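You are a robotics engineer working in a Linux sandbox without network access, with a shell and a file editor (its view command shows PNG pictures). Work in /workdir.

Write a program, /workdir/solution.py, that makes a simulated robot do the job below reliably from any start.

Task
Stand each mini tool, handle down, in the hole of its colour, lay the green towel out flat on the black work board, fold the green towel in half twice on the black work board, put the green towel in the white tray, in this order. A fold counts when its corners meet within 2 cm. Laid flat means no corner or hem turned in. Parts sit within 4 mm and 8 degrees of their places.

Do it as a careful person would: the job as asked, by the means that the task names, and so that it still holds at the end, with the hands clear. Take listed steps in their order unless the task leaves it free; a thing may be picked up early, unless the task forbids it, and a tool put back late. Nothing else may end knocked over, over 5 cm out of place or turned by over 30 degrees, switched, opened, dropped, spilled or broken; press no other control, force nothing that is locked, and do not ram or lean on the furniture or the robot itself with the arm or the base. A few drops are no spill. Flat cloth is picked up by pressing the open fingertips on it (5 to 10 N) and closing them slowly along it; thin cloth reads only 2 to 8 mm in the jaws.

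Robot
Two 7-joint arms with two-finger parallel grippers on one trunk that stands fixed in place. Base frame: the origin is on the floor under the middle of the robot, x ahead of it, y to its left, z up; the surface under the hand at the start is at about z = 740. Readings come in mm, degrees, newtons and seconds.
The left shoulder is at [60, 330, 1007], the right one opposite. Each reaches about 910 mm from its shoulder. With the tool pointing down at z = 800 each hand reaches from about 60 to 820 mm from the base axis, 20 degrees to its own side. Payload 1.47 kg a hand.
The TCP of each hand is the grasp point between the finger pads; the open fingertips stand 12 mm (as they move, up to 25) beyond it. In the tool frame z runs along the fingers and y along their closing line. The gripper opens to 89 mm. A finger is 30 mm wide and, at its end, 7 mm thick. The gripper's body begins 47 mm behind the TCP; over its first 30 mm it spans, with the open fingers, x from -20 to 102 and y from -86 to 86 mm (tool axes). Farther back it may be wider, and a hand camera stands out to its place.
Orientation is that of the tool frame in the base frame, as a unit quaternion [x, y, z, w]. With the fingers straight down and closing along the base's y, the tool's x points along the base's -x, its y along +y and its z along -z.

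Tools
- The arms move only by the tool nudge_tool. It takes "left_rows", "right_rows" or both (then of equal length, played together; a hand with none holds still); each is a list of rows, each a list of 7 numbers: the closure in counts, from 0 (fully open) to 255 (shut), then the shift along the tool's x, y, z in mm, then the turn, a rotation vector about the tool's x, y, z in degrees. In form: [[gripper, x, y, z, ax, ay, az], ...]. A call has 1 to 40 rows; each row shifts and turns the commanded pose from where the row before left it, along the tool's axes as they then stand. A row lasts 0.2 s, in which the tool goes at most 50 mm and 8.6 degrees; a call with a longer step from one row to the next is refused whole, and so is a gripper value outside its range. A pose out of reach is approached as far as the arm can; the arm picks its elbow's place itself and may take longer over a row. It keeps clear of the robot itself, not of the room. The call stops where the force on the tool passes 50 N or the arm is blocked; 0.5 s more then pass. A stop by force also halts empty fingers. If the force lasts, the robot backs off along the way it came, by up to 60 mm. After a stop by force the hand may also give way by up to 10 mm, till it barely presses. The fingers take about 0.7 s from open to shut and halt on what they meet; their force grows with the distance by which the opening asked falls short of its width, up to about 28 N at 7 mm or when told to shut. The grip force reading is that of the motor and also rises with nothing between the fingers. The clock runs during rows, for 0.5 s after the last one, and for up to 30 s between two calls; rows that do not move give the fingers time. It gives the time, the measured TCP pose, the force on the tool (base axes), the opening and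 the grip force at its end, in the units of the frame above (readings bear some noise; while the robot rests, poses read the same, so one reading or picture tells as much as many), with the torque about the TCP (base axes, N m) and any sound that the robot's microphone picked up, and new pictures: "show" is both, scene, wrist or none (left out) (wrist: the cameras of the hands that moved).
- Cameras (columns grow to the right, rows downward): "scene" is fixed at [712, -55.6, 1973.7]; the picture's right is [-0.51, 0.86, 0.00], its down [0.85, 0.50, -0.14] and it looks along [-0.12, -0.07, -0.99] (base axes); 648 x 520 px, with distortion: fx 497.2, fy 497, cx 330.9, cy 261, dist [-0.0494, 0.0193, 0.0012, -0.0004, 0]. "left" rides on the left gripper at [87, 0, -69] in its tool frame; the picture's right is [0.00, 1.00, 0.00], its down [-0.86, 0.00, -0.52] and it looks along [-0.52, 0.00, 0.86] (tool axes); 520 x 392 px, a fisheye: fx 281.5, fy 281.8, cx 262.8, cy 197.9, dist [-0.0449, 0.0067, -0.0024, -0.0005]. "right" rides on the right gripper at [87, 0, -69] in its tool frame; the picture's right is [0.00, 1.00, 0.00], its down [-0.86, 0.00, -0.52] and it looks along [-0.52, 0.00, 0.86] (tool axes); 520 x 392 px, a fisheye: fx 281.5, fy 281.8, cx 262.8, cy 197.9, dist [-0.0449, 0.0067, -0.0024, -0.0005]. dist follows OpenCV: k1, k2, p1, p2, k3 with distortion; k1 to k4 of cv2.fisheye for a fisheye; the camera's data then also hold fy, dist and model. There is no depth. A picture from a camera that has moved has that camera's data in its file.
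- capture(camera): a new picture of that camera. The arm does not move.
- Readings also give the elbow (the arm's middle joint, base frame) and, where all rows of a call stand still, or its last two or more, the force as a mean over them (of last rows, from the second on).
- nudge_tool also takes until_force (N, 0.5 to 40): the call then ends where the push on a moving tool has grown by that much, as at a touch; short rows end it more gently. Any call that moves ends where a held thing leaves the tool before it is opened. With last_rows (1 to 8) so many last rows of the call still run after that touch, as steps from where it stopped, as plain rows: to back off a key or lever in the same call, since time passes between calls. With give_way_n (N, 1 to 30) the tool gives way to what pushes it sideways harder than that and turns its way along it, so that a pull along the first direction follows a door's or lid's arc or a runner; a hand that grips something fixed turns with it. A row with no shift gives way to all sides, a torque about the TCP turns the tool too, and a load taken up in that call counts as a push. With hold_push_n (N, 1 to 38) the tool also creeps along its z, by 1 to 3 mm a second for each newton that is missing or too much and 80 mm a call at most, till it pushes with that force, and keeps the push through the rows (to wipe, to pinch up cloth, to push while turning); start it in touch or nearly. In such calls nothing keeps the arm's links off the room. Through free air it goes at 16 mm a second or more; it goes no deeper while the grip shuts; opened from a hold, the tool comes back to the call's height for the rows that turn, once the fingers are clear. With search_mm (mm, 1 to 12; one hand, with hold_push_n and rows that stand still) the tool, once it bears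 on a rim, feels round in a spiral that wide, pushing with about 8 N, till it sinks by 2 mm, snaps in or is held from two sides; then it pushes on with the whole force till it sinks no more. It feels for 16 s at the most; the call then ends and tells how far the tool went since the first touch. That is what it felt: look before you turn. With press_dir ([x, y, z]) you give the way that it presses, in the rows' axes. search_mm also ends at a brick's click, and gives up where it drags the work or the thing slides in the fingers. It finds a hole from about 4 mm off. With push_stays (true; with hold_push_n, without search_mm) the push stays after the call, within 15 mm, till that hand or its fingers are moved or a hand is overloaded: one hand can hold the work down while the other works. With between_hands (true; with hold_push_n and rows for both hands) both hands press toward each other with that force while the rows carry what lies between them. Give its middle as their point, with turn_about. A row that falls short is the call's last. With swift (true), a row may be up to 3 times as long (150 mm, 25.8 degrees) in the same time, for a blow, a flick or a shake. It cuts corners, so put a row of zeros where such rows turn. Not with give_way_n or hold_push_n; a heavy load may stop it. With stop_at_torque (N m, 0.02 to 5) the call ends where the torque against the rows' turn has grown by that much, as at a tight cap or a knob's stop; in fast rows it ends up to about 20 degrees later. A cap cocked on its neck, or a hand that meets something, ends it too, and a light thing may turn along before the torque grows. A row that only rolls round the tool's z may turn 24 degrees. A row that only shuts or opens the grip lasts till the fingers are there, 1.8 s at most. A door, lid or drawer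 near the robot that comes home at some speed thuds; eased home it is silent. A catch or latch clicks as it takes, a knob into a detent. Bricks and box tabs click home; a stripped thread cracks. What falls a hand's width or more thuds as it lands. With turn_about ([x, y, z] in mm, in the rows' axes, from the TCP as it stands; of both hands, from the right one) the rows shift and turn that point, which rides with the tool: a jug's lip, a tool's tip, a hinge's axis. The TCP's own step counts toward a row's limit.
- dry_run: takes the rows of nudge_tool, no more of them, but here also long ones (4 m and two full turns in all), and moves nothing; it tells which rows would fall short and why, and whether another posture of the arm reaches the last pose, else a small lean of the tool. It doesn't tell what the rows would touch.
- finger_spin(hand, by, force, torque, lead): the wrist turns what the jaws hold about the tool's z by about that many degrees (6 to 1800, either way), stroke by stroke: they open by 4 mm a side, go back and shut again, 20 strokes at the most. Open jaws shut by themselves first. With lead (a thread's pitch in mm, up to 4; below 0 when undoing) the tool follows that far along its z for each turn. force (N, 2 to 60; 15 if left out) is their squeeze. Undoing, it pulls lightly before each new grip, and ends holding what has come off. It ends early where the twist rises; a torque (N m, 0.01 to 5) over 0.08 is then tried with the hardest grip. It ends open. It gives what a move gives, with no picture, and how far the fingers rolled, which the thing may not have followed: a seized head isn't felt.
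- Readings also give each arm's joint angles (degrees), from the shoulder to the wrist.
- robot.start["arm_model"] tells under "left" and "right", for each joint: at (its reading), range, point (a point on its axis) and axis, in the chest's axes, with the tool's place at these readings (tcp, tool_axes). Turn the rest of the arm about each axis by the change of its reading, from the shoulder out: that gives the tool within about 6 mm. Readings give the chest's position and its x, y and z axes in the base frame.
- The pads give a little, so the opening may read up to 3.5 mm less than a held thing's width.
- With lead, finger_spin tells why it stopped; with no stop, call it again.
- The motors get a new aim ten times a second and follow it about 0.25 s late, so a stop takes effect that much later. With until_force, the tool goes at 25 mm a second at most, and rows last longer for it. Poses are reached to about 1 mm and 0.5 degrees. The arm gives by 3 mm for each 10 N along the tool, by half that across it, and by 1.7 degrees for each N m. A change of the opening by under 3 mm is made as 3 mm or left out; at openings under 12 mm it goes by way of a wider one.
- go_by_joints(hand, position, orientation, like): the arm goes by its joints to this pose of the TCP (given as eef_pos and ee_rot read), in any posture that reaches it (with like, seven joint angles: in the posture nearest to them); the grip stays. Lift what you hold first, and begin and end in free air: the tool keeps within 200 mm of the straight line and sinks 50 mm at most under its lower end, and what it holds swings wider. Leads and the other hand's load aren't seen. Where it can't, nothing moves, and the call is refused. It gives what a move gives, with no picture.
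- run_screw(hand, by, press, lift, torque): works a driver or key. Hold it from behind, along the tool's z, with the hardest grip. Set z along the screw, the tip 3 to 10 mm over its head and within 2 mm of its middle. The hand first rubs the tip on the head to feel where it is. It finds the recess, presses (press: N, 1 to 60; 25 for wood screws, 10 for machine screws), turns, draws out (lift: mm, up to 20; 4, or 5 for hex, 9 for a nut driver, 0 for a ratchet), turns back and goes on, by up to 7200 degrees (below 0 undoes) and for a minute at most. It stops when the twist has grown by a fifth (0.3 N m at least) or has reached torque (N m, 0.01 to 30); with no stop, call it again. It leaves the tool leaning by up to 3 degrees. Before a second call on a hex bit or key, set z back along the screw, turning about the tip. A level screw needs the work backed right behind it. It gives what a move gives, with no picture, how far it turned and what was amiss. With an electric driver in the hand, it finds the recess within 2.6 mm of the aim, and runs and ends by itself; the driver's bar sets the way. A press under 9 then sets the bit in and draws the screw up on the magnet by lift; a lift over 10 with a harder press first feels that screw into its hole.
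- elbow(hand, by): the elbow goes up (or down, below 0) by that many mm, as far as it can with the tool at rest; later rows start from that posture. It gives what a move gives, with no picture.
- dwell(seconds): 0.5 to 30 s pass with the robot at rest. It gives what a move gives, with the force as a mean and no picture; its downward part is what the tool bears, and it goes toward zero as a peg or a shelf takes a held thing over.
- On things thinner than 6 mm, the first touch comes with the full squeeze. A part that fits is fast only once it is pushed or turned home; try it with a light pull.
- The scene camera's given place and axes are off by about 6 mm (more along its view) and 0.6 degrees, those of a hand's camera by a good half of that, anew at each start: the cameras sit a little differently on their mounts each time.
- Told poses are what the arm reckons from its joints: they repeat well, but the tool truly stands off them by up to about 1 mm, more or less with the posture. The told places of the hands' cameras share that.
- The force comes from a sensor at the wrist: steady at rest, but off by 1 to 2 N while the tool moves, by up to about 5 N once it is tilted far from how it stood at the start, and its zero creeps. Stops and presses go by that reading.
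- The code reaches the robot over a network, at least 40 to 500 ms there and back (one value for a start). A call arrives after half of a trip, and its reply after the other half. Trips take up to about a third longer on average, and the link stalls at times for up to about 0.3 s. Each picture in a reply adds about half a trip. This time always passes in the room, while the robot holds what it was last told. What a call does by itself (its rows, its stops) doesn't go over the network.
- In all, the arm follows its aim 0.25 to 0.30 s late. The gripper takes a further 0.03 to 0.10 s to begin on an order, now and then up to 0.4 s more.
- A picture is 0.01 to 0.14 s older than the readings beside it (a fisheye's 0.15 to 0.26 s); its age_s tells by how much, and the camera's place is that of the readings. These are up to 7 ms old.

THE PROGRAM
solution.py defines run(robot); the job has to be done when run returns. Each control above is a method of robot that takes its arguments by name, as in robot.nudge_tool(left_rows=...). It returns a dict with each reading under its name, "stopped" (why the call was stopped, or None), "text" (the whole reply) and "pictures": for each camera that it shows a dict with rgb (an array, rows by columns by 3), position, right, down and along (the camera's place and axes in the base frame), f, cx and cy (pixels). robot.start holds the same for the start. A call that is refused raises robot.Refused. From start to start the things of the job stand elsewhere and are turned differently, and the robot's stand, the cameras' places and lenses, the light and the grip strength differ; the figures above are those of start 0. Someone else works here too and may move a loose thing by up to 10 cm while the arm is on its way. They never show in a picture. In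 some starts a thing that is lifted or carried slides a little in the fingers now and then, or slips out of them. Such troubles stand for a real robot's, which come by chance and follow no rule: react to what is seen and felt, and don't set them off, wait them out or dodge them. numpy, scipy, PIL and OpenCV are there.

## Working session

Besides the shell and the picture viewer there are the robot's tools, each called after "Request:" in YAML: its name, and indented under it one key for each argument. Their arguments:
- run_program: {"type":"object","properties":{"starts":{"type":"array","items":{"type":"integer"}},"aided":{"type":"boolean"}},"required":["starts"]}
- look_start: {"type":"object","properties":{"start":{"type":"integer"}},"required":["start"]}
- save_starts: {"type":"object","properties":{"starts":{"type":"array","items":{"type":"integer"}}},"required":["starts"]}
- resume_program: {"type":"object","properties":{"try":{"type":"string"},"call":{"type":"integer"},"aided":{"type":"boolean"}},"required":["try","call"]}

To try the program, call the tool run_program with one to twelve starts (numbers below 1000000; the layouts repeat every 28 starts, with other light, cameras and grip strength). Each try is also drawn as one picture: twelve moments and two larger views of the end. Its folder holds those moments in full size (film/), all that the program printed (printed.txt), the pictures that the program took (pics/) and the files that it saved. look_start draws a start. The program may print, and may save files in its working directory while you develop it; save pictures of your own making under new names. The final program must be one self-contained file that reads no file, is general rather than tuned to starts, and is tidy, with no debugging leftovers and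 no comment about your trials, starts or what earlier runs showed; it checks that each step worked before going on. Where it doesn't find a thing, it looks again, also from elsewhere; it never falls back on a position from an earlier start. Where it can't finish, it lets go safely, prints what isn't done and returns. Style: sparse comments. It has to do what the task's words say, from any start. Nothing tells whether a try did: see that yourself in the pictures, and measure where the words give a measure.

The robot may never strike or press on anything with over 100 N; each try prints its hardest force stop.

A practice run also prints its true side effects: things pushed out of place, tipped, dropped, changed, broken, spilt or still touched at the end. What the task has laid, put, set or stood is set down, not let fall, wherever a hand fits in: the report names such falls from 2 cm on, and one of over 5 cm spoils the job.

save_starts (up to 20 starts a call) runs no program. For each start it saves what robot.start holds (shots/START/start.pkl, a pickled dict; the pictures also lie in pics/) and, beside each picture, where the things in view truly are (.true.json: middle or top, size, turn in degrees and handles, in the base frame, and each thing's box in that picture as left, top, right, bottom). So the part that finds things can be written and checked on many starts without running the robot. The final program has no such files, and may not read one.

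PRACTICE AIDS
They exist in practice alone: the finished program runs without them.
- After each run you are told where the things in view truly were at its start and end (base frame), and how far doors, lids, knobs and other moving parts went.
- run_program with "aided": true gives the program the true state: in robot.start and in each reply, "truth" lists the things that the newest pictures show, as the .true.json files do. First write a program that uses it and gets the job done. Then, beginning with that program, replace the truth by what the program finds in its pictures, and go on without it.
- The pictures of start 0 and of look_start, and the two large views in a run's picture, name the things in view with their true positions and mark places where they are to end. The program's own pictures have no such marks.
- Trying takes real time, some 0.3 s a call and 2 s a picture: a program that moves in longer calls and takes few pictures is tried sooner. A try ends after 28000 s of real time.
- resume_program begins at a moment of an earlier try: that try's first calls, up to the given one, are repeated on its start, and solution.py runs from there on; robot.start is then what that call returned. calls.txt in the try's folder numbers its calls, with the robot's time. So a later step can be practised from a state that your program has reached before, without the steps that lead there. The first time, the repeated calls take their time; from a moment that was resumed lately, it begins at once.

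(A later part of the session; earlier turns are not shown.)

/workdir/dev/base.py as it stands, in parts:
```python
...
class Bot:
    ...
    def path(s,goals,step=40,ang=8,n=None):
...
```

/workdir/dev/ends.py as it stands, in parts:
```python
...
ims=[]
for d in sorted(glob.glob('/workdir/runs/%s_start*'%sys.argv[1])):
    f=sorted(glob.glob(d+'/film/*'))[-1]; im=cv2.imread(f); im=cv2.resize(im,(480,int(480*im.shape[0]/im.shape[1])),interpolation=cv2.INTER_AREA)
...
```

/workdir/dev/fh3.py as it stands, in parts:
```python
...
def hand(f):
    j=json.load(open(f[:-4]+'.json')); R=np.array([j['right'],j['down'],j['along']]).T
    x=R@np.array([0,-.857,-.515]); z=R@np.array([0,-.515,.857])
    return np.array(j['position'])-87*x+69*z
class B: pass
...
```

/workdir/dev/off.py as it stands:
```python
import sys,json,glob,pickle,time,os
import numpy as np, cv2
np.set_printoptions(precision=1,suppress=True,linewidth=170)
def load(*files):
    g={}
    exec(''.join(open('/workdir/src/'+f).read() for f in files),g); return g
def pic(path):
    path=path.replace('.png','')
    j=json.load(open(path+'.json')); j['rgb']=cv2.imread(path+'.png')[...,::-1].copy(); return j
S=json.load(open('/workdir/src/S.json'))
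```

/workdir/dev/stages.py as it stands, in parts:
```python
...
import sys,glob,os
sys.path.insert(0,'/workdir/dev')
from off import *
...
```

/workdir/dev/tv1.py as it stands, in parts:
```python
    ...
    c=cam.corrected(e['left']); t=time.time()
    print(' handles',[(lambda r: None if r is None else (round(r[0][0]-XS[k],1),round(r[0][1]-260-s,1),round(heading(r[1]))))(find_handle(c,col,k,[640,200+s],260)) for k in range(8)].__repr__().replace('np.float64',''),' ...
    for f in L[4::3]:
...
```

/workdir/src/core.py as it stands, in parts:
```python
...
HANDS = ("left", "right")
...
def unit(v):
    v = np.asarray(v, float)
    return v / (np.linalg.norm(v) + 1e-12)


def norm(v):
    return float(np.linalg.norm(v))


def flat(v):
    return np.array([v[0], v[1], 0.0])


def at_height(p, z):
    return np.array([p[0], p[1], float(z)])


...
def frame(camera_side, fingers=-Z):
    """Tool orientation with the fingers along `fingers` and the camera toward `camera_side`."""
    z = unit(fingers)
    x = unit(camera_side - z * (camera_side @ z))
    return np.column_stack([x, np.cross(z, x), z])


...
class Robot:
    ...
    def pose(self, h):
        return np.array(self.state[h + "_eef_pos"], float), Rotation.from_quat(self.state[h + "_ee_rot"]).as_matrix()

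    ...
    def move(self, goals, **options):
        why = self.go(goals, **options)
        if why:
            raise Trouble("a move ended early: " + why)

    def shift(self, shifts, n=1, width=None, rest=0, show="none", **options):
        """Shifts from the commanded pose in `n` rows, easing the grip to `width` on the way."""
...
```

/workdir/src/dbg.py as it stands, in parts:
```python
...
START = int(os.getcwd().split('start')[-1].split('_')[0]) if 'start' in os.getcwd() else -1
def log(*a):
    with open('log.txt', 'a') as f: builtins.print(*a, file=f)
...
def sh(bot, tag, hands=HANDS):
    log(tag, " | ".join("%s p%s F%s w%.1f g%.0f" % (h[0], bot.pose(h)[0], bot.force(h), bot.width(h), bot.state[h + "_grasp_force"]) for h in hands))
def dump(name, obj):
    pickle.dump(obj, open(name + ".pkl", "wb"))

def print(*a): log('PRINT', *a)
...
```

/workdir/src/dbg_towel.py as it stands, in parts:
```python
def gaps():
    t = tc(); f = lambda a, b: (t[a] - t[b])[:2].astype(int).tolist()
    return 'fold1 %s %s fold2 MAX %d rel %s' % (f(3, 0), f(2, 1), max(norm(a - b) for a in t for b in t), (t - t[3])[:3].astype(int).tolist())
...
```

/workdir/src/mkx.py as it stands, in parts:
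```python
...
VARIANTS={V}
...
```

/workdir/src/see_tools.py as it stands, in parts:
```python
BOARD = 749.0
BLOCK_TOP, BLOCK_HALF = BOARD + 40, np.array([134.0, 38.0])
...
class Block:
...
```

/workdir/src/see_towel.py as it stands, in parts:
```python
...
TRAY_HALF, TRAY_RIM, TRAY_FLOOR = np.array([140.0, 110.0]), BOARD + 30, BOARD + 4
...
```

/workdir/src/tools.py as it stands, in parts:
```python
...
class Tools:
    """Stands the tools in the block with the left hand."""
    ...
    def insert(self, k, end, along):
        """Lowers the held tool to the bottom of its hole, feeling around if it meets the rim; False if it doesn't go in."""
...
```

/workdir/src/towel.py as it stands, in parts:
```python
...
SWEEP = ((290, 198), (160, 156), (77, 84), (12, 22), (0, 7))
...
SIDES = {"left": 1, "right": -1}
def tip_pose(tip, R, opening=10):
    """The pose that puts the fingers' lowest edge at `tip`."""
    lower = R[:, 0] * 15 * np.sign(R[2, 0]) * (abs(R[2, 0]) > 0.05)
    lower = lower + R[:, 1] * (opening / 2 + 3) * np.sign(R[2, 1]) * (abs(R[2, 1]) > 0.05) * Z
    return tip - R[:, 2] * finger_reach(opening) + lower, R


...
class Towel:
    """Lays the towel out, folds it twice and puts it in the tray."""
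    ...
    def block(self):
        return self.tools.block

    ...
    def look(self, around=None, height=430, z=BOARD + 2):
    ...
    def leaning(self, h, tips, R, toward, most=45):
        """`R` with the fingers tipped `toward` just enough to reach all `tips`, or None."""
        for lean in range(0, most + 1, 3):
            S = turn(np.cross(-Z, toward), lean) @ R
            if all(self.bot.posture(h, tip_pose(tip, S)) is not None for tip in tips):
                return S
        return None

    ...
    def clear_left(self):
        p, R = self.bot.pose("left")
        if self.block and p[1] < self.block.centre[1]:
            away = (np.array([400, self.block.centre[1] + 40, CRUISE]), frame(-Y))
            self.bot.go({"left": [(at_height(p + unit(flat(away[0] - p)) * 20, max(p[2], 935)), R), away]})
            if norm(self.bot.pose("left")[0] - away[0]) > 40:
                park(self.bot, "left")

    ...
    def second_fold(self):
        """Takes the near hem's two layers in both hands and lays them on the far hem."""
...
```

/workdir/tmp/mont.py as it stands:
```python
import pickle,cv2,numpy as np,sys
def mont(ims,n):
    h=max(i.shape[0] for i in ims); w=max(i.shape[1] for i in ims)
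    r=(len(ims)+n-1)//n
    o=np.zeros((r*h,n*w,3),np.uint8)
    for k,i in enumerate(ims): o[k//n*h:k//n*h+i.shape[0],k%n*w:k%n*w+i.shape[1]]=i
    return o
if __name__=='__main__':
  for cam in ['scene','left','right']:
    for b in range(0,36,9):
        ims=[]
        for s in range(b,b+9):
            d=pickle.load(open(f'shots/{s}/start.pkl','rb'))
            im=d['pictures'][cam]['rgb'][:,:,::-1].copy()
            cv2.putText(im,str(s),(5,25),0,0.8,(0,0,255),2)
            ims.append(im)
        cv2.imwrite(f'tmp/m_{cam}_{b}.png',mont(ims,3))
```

View /workdir/tmp/s.png

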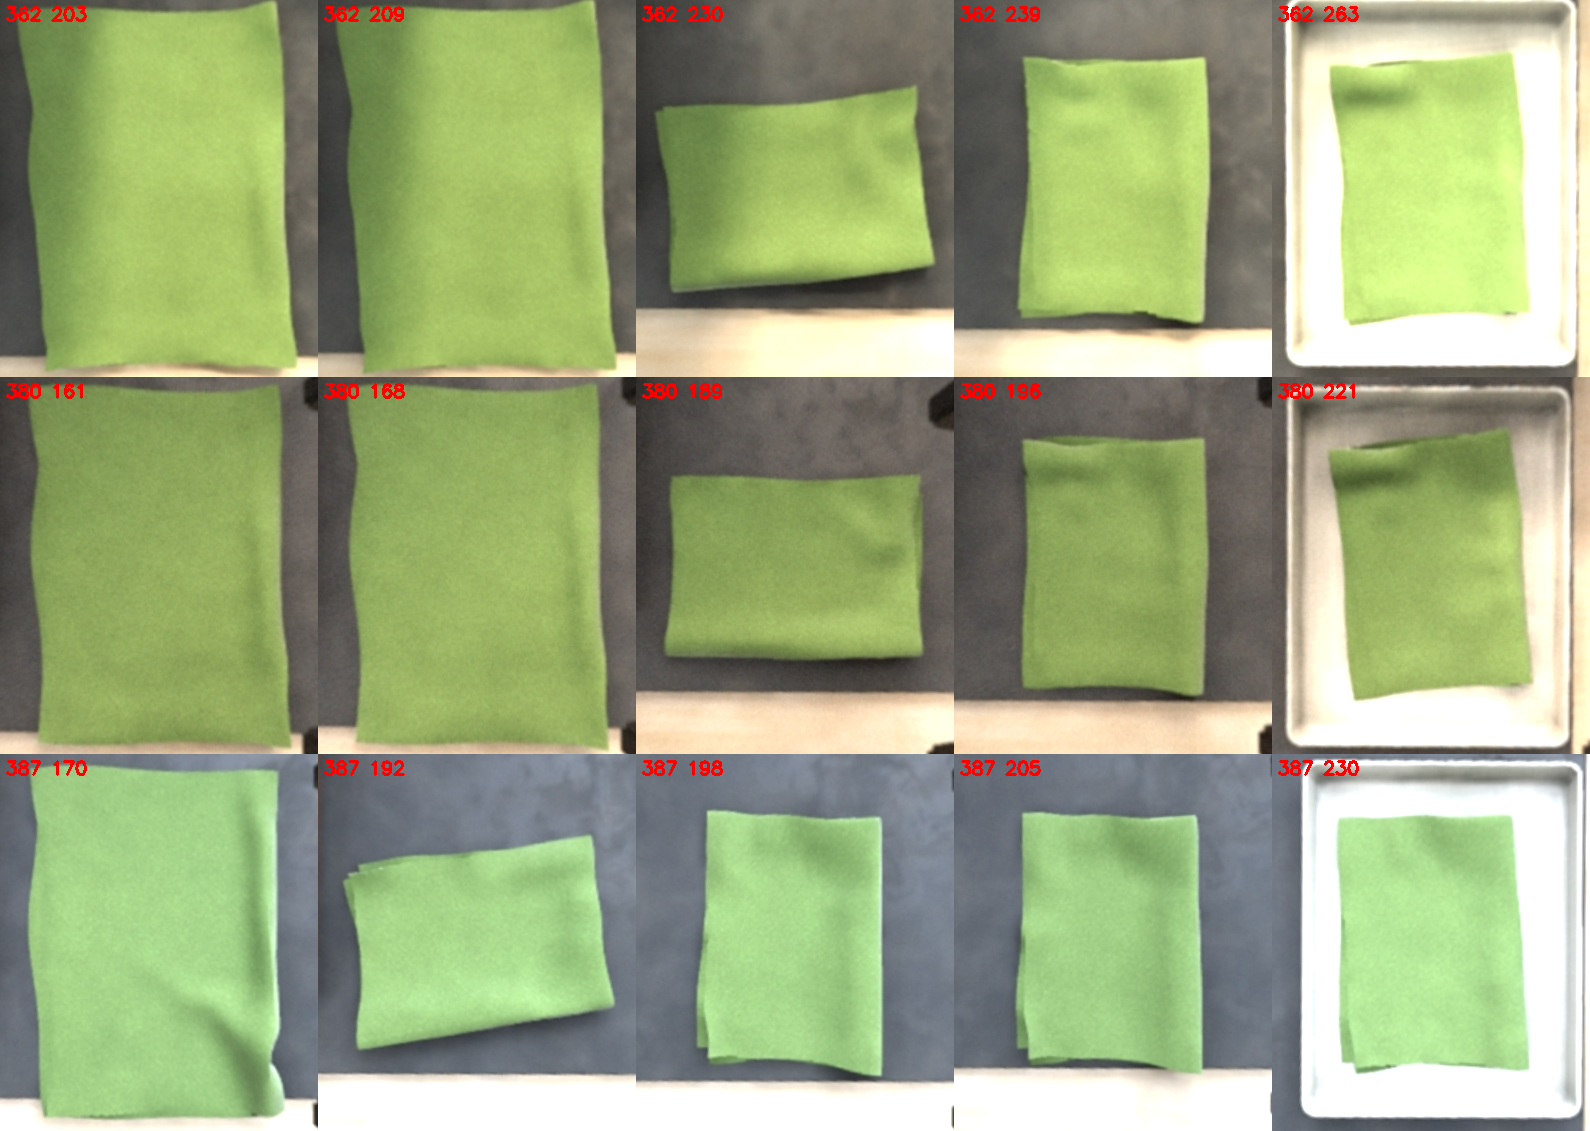

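```bash
cd /workdir; python3 dev/f1sig.py 061 062 | sed 's/np.float64//; s/array//g'; python3 - <<'E'
import cv2,sys,glob
sys.path.insert(0,'/workdir/tmp')
from mont import mont
import numpy as np
E
```

```text
368 135 [' -8  -2 (262, y   7   5)', '  2  -2 (256, y  -9 -11)'] (([205., 207.]), ([296., 301.]), (0.96))
369 135 [' -4  -1 (268, y   8   7)', '  5  -1 (261, y -16 -17)'] (([208., 208.]), ([297., 302.]), (0.978))
370 139 ['  0  -1 (258, y  11  10)', '-10  -5 (258, y   0  -5)'] (([207., 208.]), ([295., 300.]), (0.967))
371 183 [' -8  -6 (276, y  18  12)', ' -7  -5 (269, y -11 -16)'] (([207., 211.]), ([298., 305.]), (0.989))
372 168 ['  2  -1 (251, y  16  15)', ' -7  -0 (272, y  -6  -6)'] (([213., 215.]), ([305., 313.]), (1.034))
373 170 ['  9  -5 (277, y  13   8)', ' -2  -3 (261, y -11 -14)'] (([207., 208.]), ([300., 303.]), (0.987))
374 137 ['  5  -1 (255, y  11  10)', ' 11  -3 (271, y  -8 -11)'] (([215., 215.]), ([306., 310.]), (1.037))
375 139 [' -4  -1 (268, y  15  14)', ' -2  -1 (264, y  -9 -10)'] (([209., 210.]), ([299., 305.]), (0.99))
376 136 [' 14  -4 (255, y  20  16)', ' -3  -5 (268, y  -9 -14)'] (([209., 212.]), ([302., 312.]), (1.012))
377 146 [' -0  -3 (264, y  15  12)', ' -7  -4 (269, y -12 -16)'] (([213., 212.]), ([300., 309.]), (1.003))
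378 177 ['  1  -5 (253, y  16  11)', ' -3  -2 (267, y -15 -17)'] (([207., 211.]), ([296., 302.]), (0.971))
379 138 [' -2  -2 (259, y  14  12)', '  1  -1 (264, y -12 -13)'] (([206., 210.]), ([296., 304.]), (0.975))
358 178 ['  9  -4 (257, y  12   8)', ' -2  -5 (268, y  -8 -14)'] (([211., 211.]), ([303., 308.]), (1.017))
362 156 [' -3  -6 (258, y  18  12)', '  2  -4 (279, y -11 -15)'] (([216., 220.]), ([309., 318.]), (1.062))
380 147 ['  5  -3 (261, y  15  12)', '  2  -3 (268, y  -3  -6)'] (([211., 215.]), ([302., 310.]), (1.015))
381 135 ['-12   7 (267, y  -1   6)', ' 18   7 (245, y -24 -17)'] (([265., 245.]), ([291., 291.]), (1.187))
381 170 [' -6   1 (259, y  10  11)', '  0  -9 (255, y  -6 -15)'] (([203., 205.]), ([293., 301.]), (0.96))
382 140 [' -3  -5 (260, y  23  18)', ' -2  -1 (261, y  -9 -10)'] (([211., 212.]), ([299., 307.]), (0.994))
383 154 [' -1  -3 (260, y  13  10)', '  7  -1 (264, y -11 -12)'] (([211., 211.]), ([299., 307.]), (0.997))
384 136 [' -5  -5 (266, y  18  13)', '  4  -0 (263, y  -9  -9)'] (([208., 211.]), ([297., 306.]), (0.985))
385 152 [' -3  -0 (260, y   3   3)', '  8  -0 (258, y -11 -11)'] (([210., 206.]), ([296., 302.]), (0.994))
386 167 ['  1  -4 (269, y  14   9)', '  4  -3 (261, y  -5  -8)'] (([208., 207.]), ([300., 302.]), (0.988))
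387 148 [' -2  -8 (268, y  14   6)', ' -2  -7 (268, y -14 -21)'] (([210., 204.]), ([301., 293.]), (0.978))
388 179 [' -2  -2 (261, y  15  13)', ' -5  -2 (262, y -10 -12)'] (([208., 208.]), ([296., 304.]), (0.984))
389 134 ['  0  -2 (256, y  13  11)', '  9  -1 (269, y  -5  -6)'] (([212., 213.]), ([302., 310.]), (1.017))
```

```bash
cd /workdir; python3 - <<'E'
import cv2,sys,glob
sys.path.insert(0,'/workdir/tmp')
from mont import mont
import numpy as np
ims=[]
for r,n in (('062_start387',148),('058_start361',162),('062_start385',152),('062_start384',136),('062_start389',134),('062_start383',154)):
    for h in ('right','left'):
        im=cv2.imread('/workdir/runs/%s/pics/%d_%s.png'%(r,n,h))[110:330,130:400]
        im=cv2.resize(im,None,fx=1.4,fy=1.4,interpolation=cv2.INTER_CUBIC); im=(255*(im/255.)**.8).astype('uint8')
        cv2.putText(im,r[-3:]+' '+h,(5,20),0,.6,(0,0,255),2); ims.append(im)
cv2.imwrite('/workdir/tmp/s.png',mont(ims,4))
E
```

```text
(no output)
```

View /workdir/tmp/s.png

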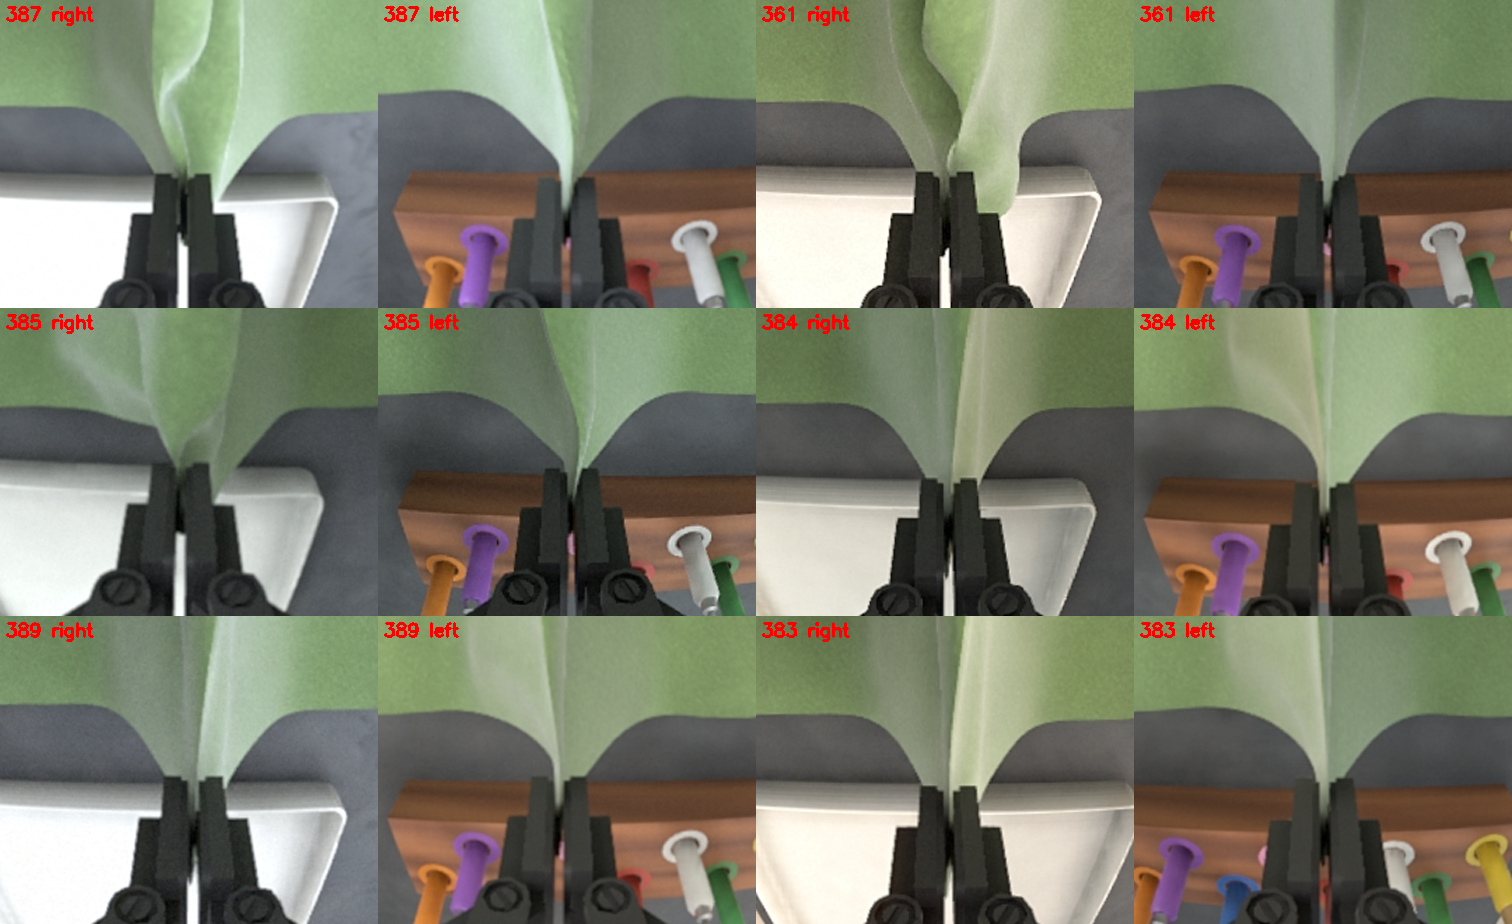

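```bash
cd /workdir; awk '{d=$2-p; p=$2; if($1>100 && $1<135) printf "%s:%.1f%s ", $1, d, ($4=="nudge_tool"?"":"("$4")")}' runs/062_start387/calls.txt; echo; ls runs/062_start387/pics | grep png | awk -F_ '$1>125 && $1<172' | tr '\n' ' '; echo; awk '{d=$2-p; p=$2; if($1>112 && $1<135) printf "%s:%.1f%s ", $1, d, ($4=="nudge_tool"?"":"("$4")")}' runs/058_start361/calls.txt; echo;  awk '{d=$2-p; p=$2; if($1>100 && $1<140) printf "%s:%.1f%s ", $1, d, ($4=="nudge_tool"?"":"("$4")")}' runs/062_start385/calls.txt
```

```text
101:1.7 102:2.0 103:2.1 104:3.7 105:2.5 106:2.2 107:2.1 108:1.9 109:1.6 110:1.6 111:8.5 112:2.1 113:2.3 114:2.4 115:3.6 116:5.7 117:1.2 118:1.8 119:2.9 120:2.3 121:1.7 122:1.3 123:1.7 124:6.5 125:1.3 126:3.7 127:1.8 128:1.2 129:1.7 130:1.3 131:1.3 132:2.0 133:5.6 134:1.7 
126_left.png 127_right.png 129_right.png 132_left.png 132_right.png 139_right.png 143_left.png 143_right.png 148_left.png 148_right.png 157_right.png 163_right.png 170_right.png 
113:2.0 114:1.8 115:1.9 116:2.4 117:2.2 118:3.8 119:3.6 120:2.2 121:3.2 122:2.8 123:2.4 124:1.8 125:8.0 126:2.8 127:2.4 128:2.7 129:3.7 130:5.8 131:1.3 132:1.8 133:3.6 134:2.5 
101:1.8 102:1.7 103:2.2 104:3.0 105:2.7 106:2.2 107:1.2 108:2.7(go_by_joints) 109:1.0 110:2.0 111:1.7 112:1.8 113:9.0 114:1.6 115:2.4 116:2.7 117:3.7 118:5.9 119:1.2 120:2.0 121:3.6 122:2.5 123:2.0 124:1.4 125:1.8 126:6.8 127:1.4 128:4.0 129:2.8 130:1.6 131:1.7 132:1.5 133:1.5 134:3.1 135:5.9 136:2.5 137:3.1 138:1.6 139:1.8 
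```

```bash
cd /workdir/src; cat > x27.py <<'E'

V = dict()
def run(robot):
    bot = Robot(robot); bot.asked = dict.fromkeys(HANDS, 0)
    sh(bot, 'start'); bot.look('left'); bot.look('right')
    v = unit(flat(bot.pose('left')[0] - bot.pose('right')[0]))
    for k in range(4):
        bot.shift({h: v * SIDES[h] * 1.5 for h in HANDS}, 2, rest=3, show='wrist'); sh(bot, 'stretch %d' % k)
    bot.shift({h: Z * 105 - X * 70 for h in HANDS}, 6, rest=3, show='wrist'); sh(bot, 'high')
E
echo '{"387":{}}' > v.json; python3 mkx.py v.json core.py dbg.py see_tools.py tools.py dbg_tools.py see_towel.py towel.py dbg_towel.py x27.py
```

```text
built [387]
```

Request:
resume_program:
  try: "062_start387"
  call: 113

```text
start 387: the program ran to its end; ended at 330 s after 7 calls; force stops 0; side effects: td towel is still touched; picture: runs/063_start387/film.png
truly, at the start (base frame, mm): mini trowel middle [485.0, 230.0, 756.0], turned 179.0 degrees; mini dibber middle [529.0, 234.0, 756.0], turned 179.0 degrees; mini rake middle [573.0, 232.0, 758.0], turned 179.0 degrees; mini brush middle [617.0, 236.0, 756.0], turned 178.0 degrees; mini spade middle [661.0, 234.0, 756.0], turned 179.0 degrees; mini lifter middle [705.0, 233.0, 756.0], turned 179.0 degrees; mini tamper middle [749.0, 238.0, 756.0], turned 179.0 degrees; mini pick middle [793.0, 232.0, 756.0], turned 180.0 degrees; green towel middle [637.0, -137.0, 749.0], its own corners [[443.0, 46.0, 750.0], [405.0, -252.0, 743.0], [822.0, -312.0, 750.0], [862.0, -14.0, 750.0]], 100% lying open; black work board top [725.0, -135.0, 749.0], turned -90.0 degrees; tray top [625.0, -460.0, 753.0], turned -90.0 degrees; tool block middle [640.0, 93.0, 769.0], turned 0.0 degrees; white tray middle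 [625.0, -460.0, 764.0], turned -90.0 degrees; black work board middle [725.0, -135.0, 744.0], turned -90.0 degrees
truly, at the end (base frame, mm): mini trowel middle [625.0, 111.0, 827.0], turned -83.0 degrees; mini dibber middle [529.0, 79.0, 823.0], turned -81.0 degrees; mini rake middle [689.0, 110.0, 825.0], turned -81.0 degrees; mini brush middle [753.0, 109.0, 821.0], turned -81.0 degrees; mini spade middle [561.0, 111.0, 823.0], turned -80.0 degrees; mini lifter middle [721.0, 78.0, 824.0], turned -81.0 degrees; mini tamper middle [593.0, 79.0, 819.0], turned -83.0 degrees; mini pick middle [657.0, 78.0, 825.0], turned -87.0 degrees; green towel middle [602.0, -155.0, 866.0], its own corners [[599.0, 1.0, 765.0], [592.0, -296.0, 764.0], [607.0, -304.0, 765.0], [602.0, -4.0, 766.0]], 6% lying open; black work board top [725.0, -135.0, 749.0], turned -90.0 degrees; tray top [625.0, -460.0, 753.0], turned -90.0 degrees; tool block middle [641.0, 94.0, 769.0], turned 0.0 degrees; white tray middle [625.0, -460.0, 764.0], turned -90.0 degrees; black work board middle [725.0, -135.0, 744.0], turned -90.0 degrees
```

```bash
cd /workdir; cat runs/063_start387/log.txt; cat > dev/ridge.py <<'E'
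import cv2,sys,glob,os
sys.path.insert(0,'/workdir/tmp')
from mont import mont
ims=[]
for f in sorted(glob.glob('/workdir/runs/%s*/pics/*_%s.png'%(sys.argv[1],sys.argv[2]))):
    im=cv2.imread(f)[20:300,130:400]; im=(255*(im/255.)**.8).astype('uint8')
    cv2.putText(im,os.path.basename(f)[:-4],(5,20),0,.6,(0,0,255),2); ims.append(im)
cv2.imwrite('/workdir/tmp/s.png',mont(ims,int(sys.argv[3])))
E
python3 dev/ridge.py 063 right 4
```

```text
start l p[670.5 -10.3 876. ] F[ 0.4  0.1 -0.1] w2.3 g28 | r p[ 669.6 -285.1  876.3] F[-0.7 -0.5 -0.2] w2.6 g10
stretch 0 l p[670.2  -9.8 876.2] F[ 0.5 -0.9 -0.1] w2.3 g28 | r p[ 669.9 -286.8  876.4] F[-0.6  0.4 -0.1] w2.6 g10
stretch 1 l p[670.5  -8.1 876.3] F[ 0.6 -2.4 -0.2] w2.3 g28 | r p[ 670.  -287.3  876.3] F[-0.7  2.  -0.1] w2.6 g10
stretch 2 l p[669.6  -7.6 876.3] F[ 0.6 -3.6  0. ] w2.3 g28 | r p[ 670.  -287.9  876.2] F[-0.9  3.1 -0.2] w2.6 g10
stretch 3 l p[669.7  -7.  876.6] F[ 0.3 -4.7  0.3] w2.3 g29 | r p[ 670.1 -288.2  876.3] F[-0.9  4.  -0.2] w2.6 g10
high l p[599.8  -7.6 980.7] F[ 0.2 -4.1 -0.1] w2.3 g27 | r p[ 600.  -288.3  981.5] F[-0.8  3.5 -0.2] w2.6 g10
```

View /workdir/tmp/s.png

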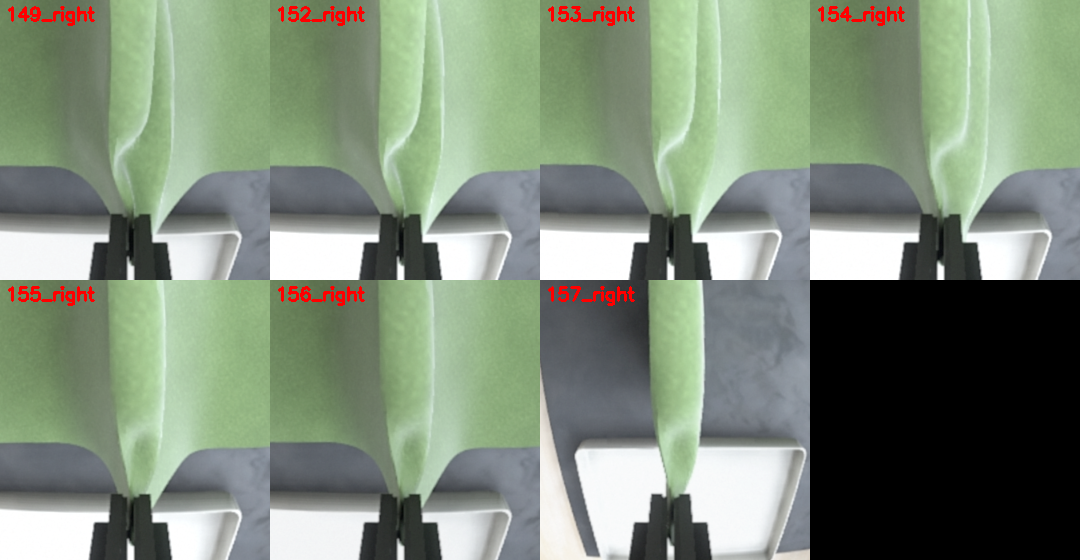

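```bash
cd /workdir/src; cat > x28.py <<'E'

V = dict()
def run(robot):
    V.update(VARIANTS[START]); log(VARIANTS[START])
    bot = Robot(robot); tools = Tools(bot); T = Towel(bot, tools); s = V['s']
    bot.asked = dict.fromkeys(HANDS, 0)
    tools.block = Block(np.array([640., 93 + s, BLOCK_TOP]), np.eye(3), {})
    T.board_edge, T.tray = 445.0, (np.array([625., -460 + s, TRAY_RIM]), X)
    T.lane = min(T.block.holes[:, 1].min() - 226, T.tray[0][1] + 330)
    sh(bot, 'start')
    v = unit(flat(bot.pose('left')[0] - bot.pose('right')[0]))
    spots = {h: (at_height(bot.pose(h)[0], BOARD + 2) + v * SIDES[h] * V['st'], bot.pose(h)[1]) for h in HANDS}
    bot.move({h: [tip_pose(tip + Z * 100, R)] for h, (tip, R) in spots.items()}, step=20, look=True); sh(bot, 'half')
    bot.move({h: [tip_pose(tip + Z * 205 - X * 70, R)] for h, (tip, R) in spots.items()}, step=20, look=True); sh(bot, 'high')
    span, paths = norm(spots["left"][0] - spots["right"][0]) - 2 * V['rel'], {}
    for h in HANDS:
        end, R = np.array([T.board_edge + 210, T.lane - 5 + SIDES[h] * span / 2, BOARD + 1]), frame(-SIDES[h] * Y)
        S = T.leaning(h, [end + X * 22 + Z * 90], R, X)
        paths[h] = [tip_pose(end - X * back + Z * up, S if back < 200 else R) for back, up in SWEEP]
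    bot.move({h: path[:1] + path[:1] * 3 for h, path in paths.items()}, step=22, look=True); sh(bot, 'back')
    bot.move({h: path[1:] + path[-1:] * 3 for h, path in paths.items()}, step=18, look=True); sh(bot, 'down')
    bot.shift(dict.fromkeys(HANDS, X * 8), 2, width=32)
    bot.move({h: [(bot.pose(h)[0] + shift, bot.pose(h)[1]) for shift in ([22, 0, 10], [14, 0, 60])] for h in HANDS}, step=18)
    T.clear_left()
    T.look(np.array([T.board_edge + 125, T.lane, BOARD]), 330)
    log('GAP1', gaps().split('fold2')[0], T.seen.lengths.round(), T.seen.widths.round())
    T.second_fold()
E
echo '{"387":{"st":4,"rel":0},"361":{"st":4,"rel":0}}' > v.json; python3 mkx.py v.json core.py dbg.py see_tools.py tools.py dbg_tools.py see_towel.py towel.py dbg_towel.py x28.py
```

```text
built [387, 361]
```

Request:
resume_program:
  try: "062_start387"
  call: 112
  aided: true

```text
start 387: the program ran to its end; ended at 381 s after 23 calls; force stops 0; side effects: td towel is still touched; picture: runs/064_start387/film.png
truly, at the start (base frame, mm): mini trowel middle [485.0, 230.0, 756.0], turned 179.0 degrees; mini dibber middle [529.0, 234.0, 756.0], turned 179.0 degrees; mini rake middle [573.0, 232.0, 758.0], turned 179.0 degrees; mini brush middle [617.0, 236.0, 756.0], turned 178.0 degrees; mini spade middle [661.0, 234.0, 756.0], turned 179.0 degrees; mini lifter middle [705.0, 233.0, 756.0], turned 179.0 degrees; mini tamper middle [749.0, 238.0, 756.0], turned 179.0 degrees; mini pick middle [793.0, 232.0, 756.0], turned 180.0 degrees; green towel middle [637.0, -137.0, 749.0], its own corners [[443.0, 46.0, 750.0], [405.0, -252.0, 743.0], [822.0, -312.0, 750.0], [862.0, -14.0, 750.0]], 100% lying open; black work board top [725.0, -135.0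, 749.0], turned -90.0 degrees; tray top [625.0, -460.0, 753.0], turned -90.0 degrees; tool block middle [640.0, 93.0, 769.0], turned 0.0 degrees; white tray middle [625.0, -460.0, 764.0], turned -90.0 degrees; black work board middle [725.0, -135.0, 744.0], turned -90.0 degrees
truly, at the end (base frame, mm): mini trowel middle [625.0, 111.0, 827.0], turned -83.0 degrees; mini dibber middle [529.0, 79.0, 823.0], turned -81.0 degrees; mini rake middle [689.0, 110.0, 825.0], turned -81.0 degrees; mini brush middle [753.0, 109.0, 821.0], turned -81.0 degrees; mini spade middle [561.0, 111.0, 823.0], turned -80.0 degrees; mini lifter middle [721.0, 78.0, 824.0], turned -81.0 degrees; mini tamper middle [593.0, 79.0, 819.0], turned -83.0 degrees; mini pick middle [657.0, 78.0, 825.0], turned -87.0 degrees; green towel middle [587.0, -108.0, 755.0], its own corners [[737.0, 6.0, 751.0], [466.0, -13.0, 797.0], [430.0, -31.0, 749.0], [724.0, -1.0, 750.0]], 50% lying open; black work board top [725.0, -135.0, 749.0], turned -90.0 degrees; tray top [625.0, -460.0, 753.0], turned -90.0 degrees; tool block middle [641.0, 94.0, 769.0], turned 0.0 degrees; black work board middle [725.0, -135.0, 744.0], turned -90.0 degrees; white tray middle [625.0, -460.0, 764.0], turned -90.0 degrees
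```

Request:
resume_program:
  try: "058_start361"
  call: 127
  aided: true

```text
start 361: the program ran to its end; ended at 473 s after 37 calls; force stops 0; side effects: none; picture: runs/065_start361/film.png
truly, at the start (base frame, mm): mini trowel middle [485.0, 280.0, 756.0], turned 179.0 degrees; mini dibber middle [529.0, 284.0, 756.0], turned 179.0 degrees; mini rake middle [573.0, 282.0, 758.0], turned 179.0 degrees; mini brush middle [617.0, 286.0, 756.0], turned 178.0 degrees; mini spade middle [661.0, 284.0, 756.0], turned 179.0 degrees; mini lifter middle [705.0, 283.0, 756.0], turned 179.0 degrees; mini tamper middle [749.0, 288.0, 756.0], turned 179.0 degrees; mini pick middle [793.0, 282.0, 756.0], turned 180.0 degrees; green towel middle [614.0, -86.0, 749.0], its own corners [[399.0, 70.0, 741.0], [399.0, -230.0, 742.0], [821.0, -235.0, 750.0], [821.0, 65.0, 750.0]], 100% lying open; black work board top [725.0, -85.0, 749.0], turned -90.0 degrees; tray top [625.0, -410.0, 753.0], turned -90.0 degrees; tool block middle [640.0, 143.0, 769.0], turned 0.0 degrees; white tray middle [625.0, -410.0, 764.0], turned -90.0 degrees
truly, at the end (base frame, mm): mini trowel middle [625.0, 160.0, 827.0], turned -82.0 degrees; mini dibber middle [529.0, 128.0, 823.0], turned -83.0 degrees; mini rake middle [688.0, 161.0, 825.0], turned -80.0 degrees; mini brush middle [753.0, 158.0, 821.0], turned -81.0 degrees; mini spade middle [560.0, 159.0, 823.0], turned -80.0 degrees; mini lifter middle [721.0, 126.0, 824.0], turned -81.0 degrees; mini tamper middle [593.0, 126.0, 819.0], turned 171.0 degrees; mini pick middle [656.0, 126.0, 825.0], turned -88.0 degrees; green towel middle [552.0, -53.0, 753.0], its own corners [[627.0, 52.0,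 752.0], [626.0, 47.0, 753.0], [618.0, 40.0, 755.0], [621.0, 49.0, 750.0]], 28% lying open; black work board top [725.0, -85.0, 749.0], turned -90.0 degrees; tray top [625.0, -410.0, 753.0], turned -90.0 degrees; black work board middle [725.0, -85.0, 744.0], turned -90.0 degrees; tool block middle [640.0, 143.0, 769.0], turned 0.0 degrees; white tray middle [625.0, -410.0, 764.0], turned -90.0 degrees
```

```bash
cd /workdir; cp final_v4.py solution.py; for r in 064_start387 065_start361; do grep -v "tube end" runs/$r/log.txt | cut -c1-210 | grep -v "^  look\|^  tray"; echo; done; python3 - <<'E'
import cv2,sys,glob,os
sys.path.insert(0,'/workdir/tmp')
from mont import mont
ims=[]
for r in ('064','065'):
    fs=sorted(glob.glob('/workdir/runs/%s*/pics/*_right.png'%r))
    for f in fs[:8]:
        im=cv2.imread(f)[10:290,110:410]; im=(255*(im/255.)**.9).astype('uint8')
        cv2.putText(im,r+' '+os.path.basename(f)[:3],(5,20),0,.6,(0,0,255),2); ims.append(im)
cv2.imwrite('/workdir/tmp/s.png',mont(ims,4))
E
```

```text
{'st': 4, 'rel': 0, 's': 0}
start l p[670.9 -10.8 789.7] F[ 0.3  0.  -0.2] w2.3 g28 | r p[ 669.9 -285.2  793.9] F[-0.9 -0.5  0.1] w2.6 g10
half l p[669.9  -8.2 876.5] F[ 0.3 -2.4  0. ] w2.3 g28 | r p[ 669.5 -288.1  877. ] F[-0.8  2.2  0. ] w2.6 g10
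high l p[601.1  -7.4 981. ] F[ 0.3 -3.5  0. ] w2.3 g27 | r p[ 600.  -287.9  980.9] F[-0.9  3.2 -0.2] w2.6 g10
back l p[365.2 -11.9 972.8] F[ 0.4 -4.   0. ] w2.3 g28 | r p[ 364.6 -295.9  972.8] F[-0.7  3.9 -0.2] w2.6 g10
down l p[654.6 -11.  782.4] F[ 0.5 -2.3  0.9] w2.3 g28 | r p[ 657.1 -295.1  785.8] F[-0.8  2.2  4. ] w3.3 g11
GAP1 fold1 [6, -13] [15, -13]  [210. 206.] [298. 305.]
  overhang [10.5 15.4] edge 445.1 t 357.1 true [[734, 5, 751], [434, -9, 752], [424, -24, 742], [721, -2, 750]]
  shown [np.float64(0.0), np.float64(0.13432835820895522)] t 366.9 true [[734, 5, 751], [434, -9, 752], [424, -24, 742], [721, -2, 750]]
  closed l p[466.  -31.2 775.2] F[-1.4  2.9  6.6] w2.0 g10 | r p[ 469.5 -193.2  776.8] F[-2.4 -4.3  5.5] w2.6 g28
  shut t 378.6 true [[737, 6, 751], [467, -14, 771], [444, -27, 750], [724, -1, 750]]
  raised l p[465.4 -29.8 800.6] F[0.4 2.5 0.6] w2.0 g10 | r p[ 468.5 -192.7  803.7] F[-0.3 -3.1 -1.2] w2.6 g28
  up t 380.5 true [[737, 6, 751], [466, -13, 797], [430, -31, 749], [724, -1, 750]]
back (most recent call last):
  File "solution.py", line 1600, in run
    try: _run(robot)
         ~~~~^^^^^^^
  File "solution.py", line 1595, in run
    T.second_fold()
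    ~~~~~~~~~~~~~^^
  File "solution.py", line 356, in g
    r = f(self, *a, **k)
  File "solution.py", line 1410, in second_fold
    self.edge_pinch(dict(zip(HANDS, self.to_edge(-90, insets, self.block.holes[:, 1].min() - 76, 13, 2.5))))
    ~~~~~~~~~~~~~~~^^^^^^^^^^^^^^^^^^^^^^^^^^^^^^^^^^^^^^^^^^^^^^^^^^^^^^^^^^^^^^^^^^^^^^^^^^^^^^^^^^^^^^^^^
  File "solution.py", line 1372, in edge_pinch
    raise Trouble("the pinch doesn't hold both layers of the hem")
<run_path>.Trouble: the pinch doesn't hold both layers of the hem

PRINT CRASH

{'st': 4, 'rel': 0, 's': 50}
start l p[667.1  35.6 876. ] F[ 0.2 -1.2 -0.7] w2.3 g28 | r p[ 669.2 -239.   876.8] F[0.4 0.4 0.2] w2.3 g28
half l p[666.3  37.8 876.4] F[ 0.3 -3.5 -0.9] w2.3 g28 | r p[ 668.9 -241.4  876.1] F[0.3 3.2 0.5] w2.3 g28
high l p[597.2  39.  981.1] F[ 0.3 -4.1 -1. ] w2.3 g28 | r p[ 599.3 -242.4  980.5] F[0.3 3.3 0.2] w2.3 g27
back l p[365.2  36.8 974.1] F[ 0.2 -5.9 -1.1] w2.3 g28 | r p[ 365.8 -245.6  973.1] F[0.6 5.4 0.4] w2.3 g28
down l p[654.5  37.4 782.9] F[ 0.1 -4.4 -0.4] w2.3 g28 | r p[ 655.3 -244.   785.9] F[-0.4  3.5  4.9] w2.9 g28
GAP1 fold1 [3, -6] [8, -6]  [211. 210.] [304. 306.]
  overhang [12.1 18.1] edge 443.4 t 405.9 true [[735, 52, 752], [436, 43, 754], [430, 35, 749], [730, 48, 750]]
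  overhang [11.8 14.9] edge 443.7 t 417.8 true [[735, 51, 752], [436, 45, 754], [430, 37, 749], [729, 48, 750]]
  shown [np.float64(0.0), np.float64(0.014492753623188406)] t 428.9 true [[735, 51, 752], [436, 45, 754], [430, 37, 749], [729, 48, 750]]
  closed l p[464.   26.7 774.9] F[-1.6 -0.4  6.3] w4.9 g8 | r p[ 467.  -134.9  776.7] F[-1.4  0.1  6.2] w2.9 g29
  shut t 440.0 true [[735, 52, 752], [467, 43, 769], [466, 35, 768], [729, 48, 750]]
  raised l p[464.2  27.4 800.3] F[ 0.1 -0.7 -1. ] w3.2 g3 | r p[ 466.8 -135.6  803.6] F[0.5 0.  0.4] w2.9 g28
  up t 442.0 true [[736, 52, 752], [466, 43, 794], [465, 35, 793], [730, 48, 750]]
  TENS ['-1.0', '-0.3']
  far [array([609.7,  33.4, 749. ]), array([ 610.2, -121.6,  749. ])] t 452.4 true [[610, 52, 752], [502, 42, 876], [501, 34, 875], [604, 48, 750]]
TRIAL B155 T0 z-1/2
  laid B155 t 458.9 true [[627, 52, 751], [603, 47, 778], [602, 39, 775], [622, 48, 750]]
GAP2  MAX 15 rel [[6, 3, 2], [5, -2, 3], [-3, -9, 5]] [156. 145.] [215. 215.]
```

View /workdir/tmp/s.png

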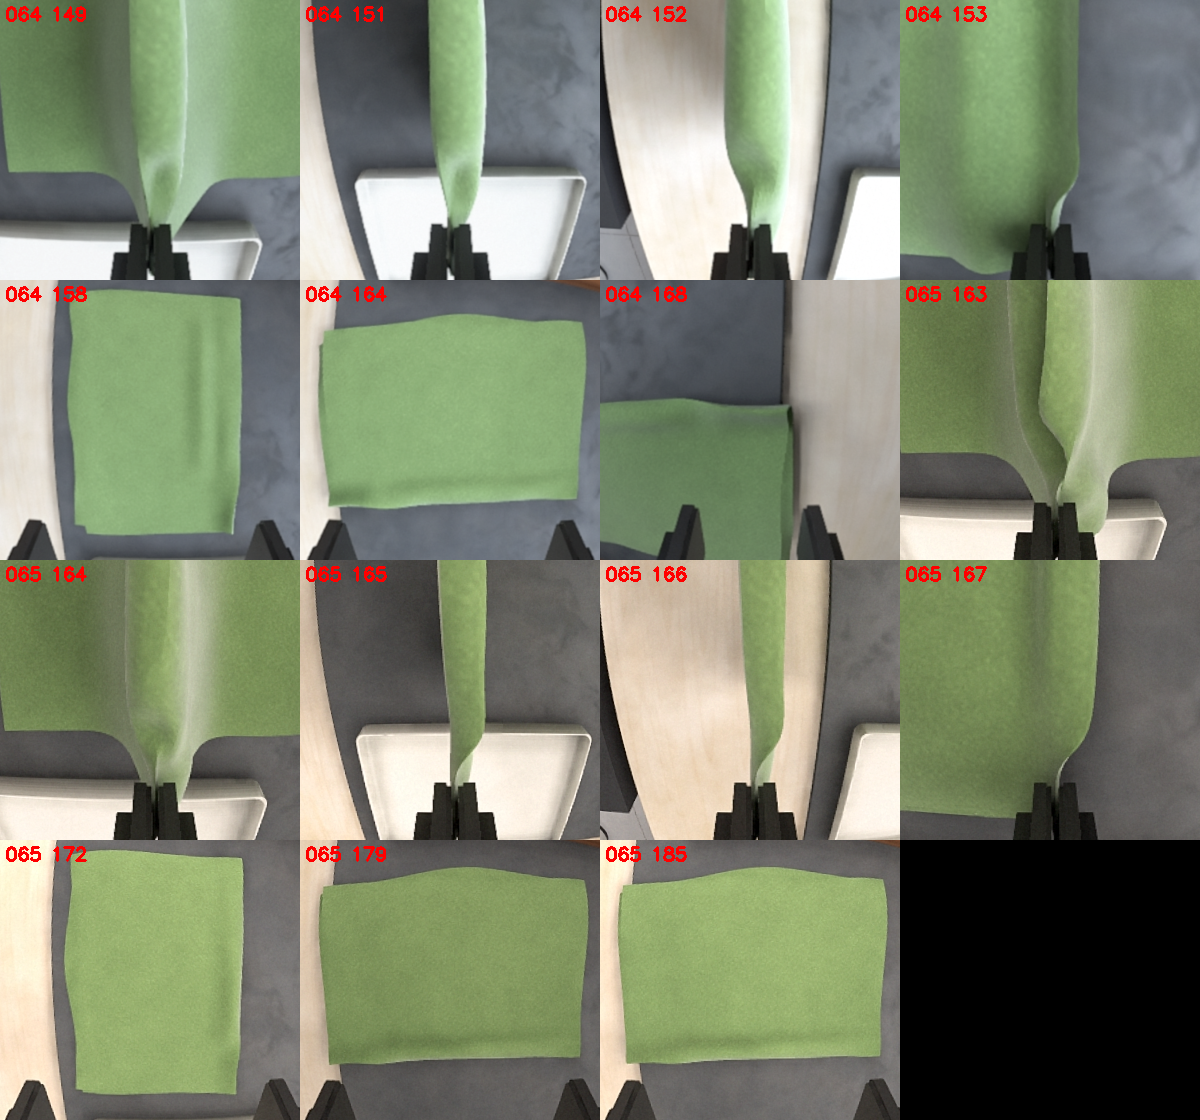

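```bash
cd /workdir; cat > dev/ridge2.py <<'E'
import sys,glob,os,pickle
sys.path.insert(0,'/workdir/dev')
from off import *
def hand(f):
    j=json.load(open(f[:-4]+'.json')); R=np.array([j['right'],j['down'],j['along']]).T
    x=R@np.array([0,-.857,-.515]); z=R@np.array([0,-.515,.857])
    return np.array(j['position'])-87*x+69*z
L=[]
for r_ in '045 048 049 050 053 054 058 061 062'.split():
  for run in sorted(glob.glob('/workdir/runs/%s_start*'%r_)):
    for r in sorted(glob.glob(run+'/pics/*_right.png')):
        f=r.replace('_right','_left')
        if not os.path.exists(f): continue
        p=hand(f); q=hand(r)
        if abs(p[2]-876)>4 or abs(q[2]-876)>4 or p[1]-q[1]<240: continue
        L+=[f,r]
pickle.dump(L,open('/workdir/tmp/half.pkl','wb')); print(len(L))
E
python3 dev/ridge2.py; cat > dev/ridge3.py <<'E'
import sys,glob,os,pickle
sys.path.insert(0,'/workdir/dev'); sys.path.insert(0,'/workdir/tmp')
from off import *
from mont import mont
L=pickle.load(open('/workdir/tmp/half.pkl','rb'))
def feat(f):
    j=pic(f); rgb=cv2.GaussianBlur(j['rgb'].astype(np.float32),(0,0),1.2); cx,cy=int(j['cx']),int(j['cy'])
    sat=(rgb[...,1]-rgb[...,2])/(rgb[...,1]+rgb[...,2]+10)
    rows=slice(cy-110,cy-30)
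    lying=np.median(np.c_[sat[rows,cx-150:cx-100],sat[rows,cx+100:cx+150]]); mid=sat[rows,cx-40:cx+40]; low=np.percentile(mid,15)
    w=(mid>(low+lying)/2).sum(1).mean()
    return w,lying,low
F=[(feat(f),f) for f in L]; F.sort(key=lambda t:-t[0][0])
print(np.array([t[0][0] for t in F]).round().astype(int).tolist())
ims=[]
a,b=int(sys.argv[1]),int(sys.argv[2])
for (w,l,lo),f in F[a:b]:
    im=cv2.imread(f)[70:260,185:345]; im=(255*(im/255.)**.85).astype('uint8')
    cv2.putText(im,'%s:%s %s %.0f'%(f.split('/')[3][1:3],f.split('/')[3][-3:],f[-8] if 'left' in f else 'r',w),(3,14),0,.45,(0,0,255),1); ims.append(im)
cv2.imwrite('/workdir/tmp/s.png',mont(ims,10))
E
python3 dev/ridge3.py 0 50
```

```text
218
[58, 58, 52, 51, 49, 47, 43, 43, 42, 42, 42, 41, 40, 39, 37, 36, 35, 35, 35, 35, 34, 33, 32, 32, 32, 32, 31, 31, 31, 31, 30, 30, 30, 30, 30, 30, 30, 29, 29, 29, 27, 27, 27, 27, 27, 27, 26, 26, 26, 26, 26, 26, 26, 26, 26, 26, 25, 25, 25, 25, 25, 24, 24, 24, 24, 24, 24, 24, 24, 23, 23, 23, 23, 22, 22, 22, 22, 22, 21, 21, 21, 21, 21, 21, 21, 21, 20, 20, 20, 19, 19, 19, 19, 19, 19, 18, 18, 18, 18, 18, 18, 17, 17, 17, 17, 17, 17, 16, 16, 16, 16, 16, 16, 15, 15, 15, 15, 14, 14, 14, 14, 14, 14, 13, 13, 13, 13, 13, 13, 13, 13, 13, 13, 13, 12, 12, 12, 12, 12, 12, 11, 11, 11, 11, 11, 11, 11, 11, 11, 11, 10, 10, 10, 10, 10, 10, 10, 10, 10, 10, 10, 10, 10, 9, 9, 9, 9, 8, 8, 8, 8, 8, 7, 7, 7, 7, 7, 7, 7, 6, 6, 6, 6, 6, 6, 6, 6, 6, 5, 5, 5, 5, 5, 5, 5, 4, 4, 3, 3, 3, 3, 3, 3, 2, 2, 2, 2, 1, 1, 1, 1, 1, 0, 0, 0, 0, 0, 0]
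```

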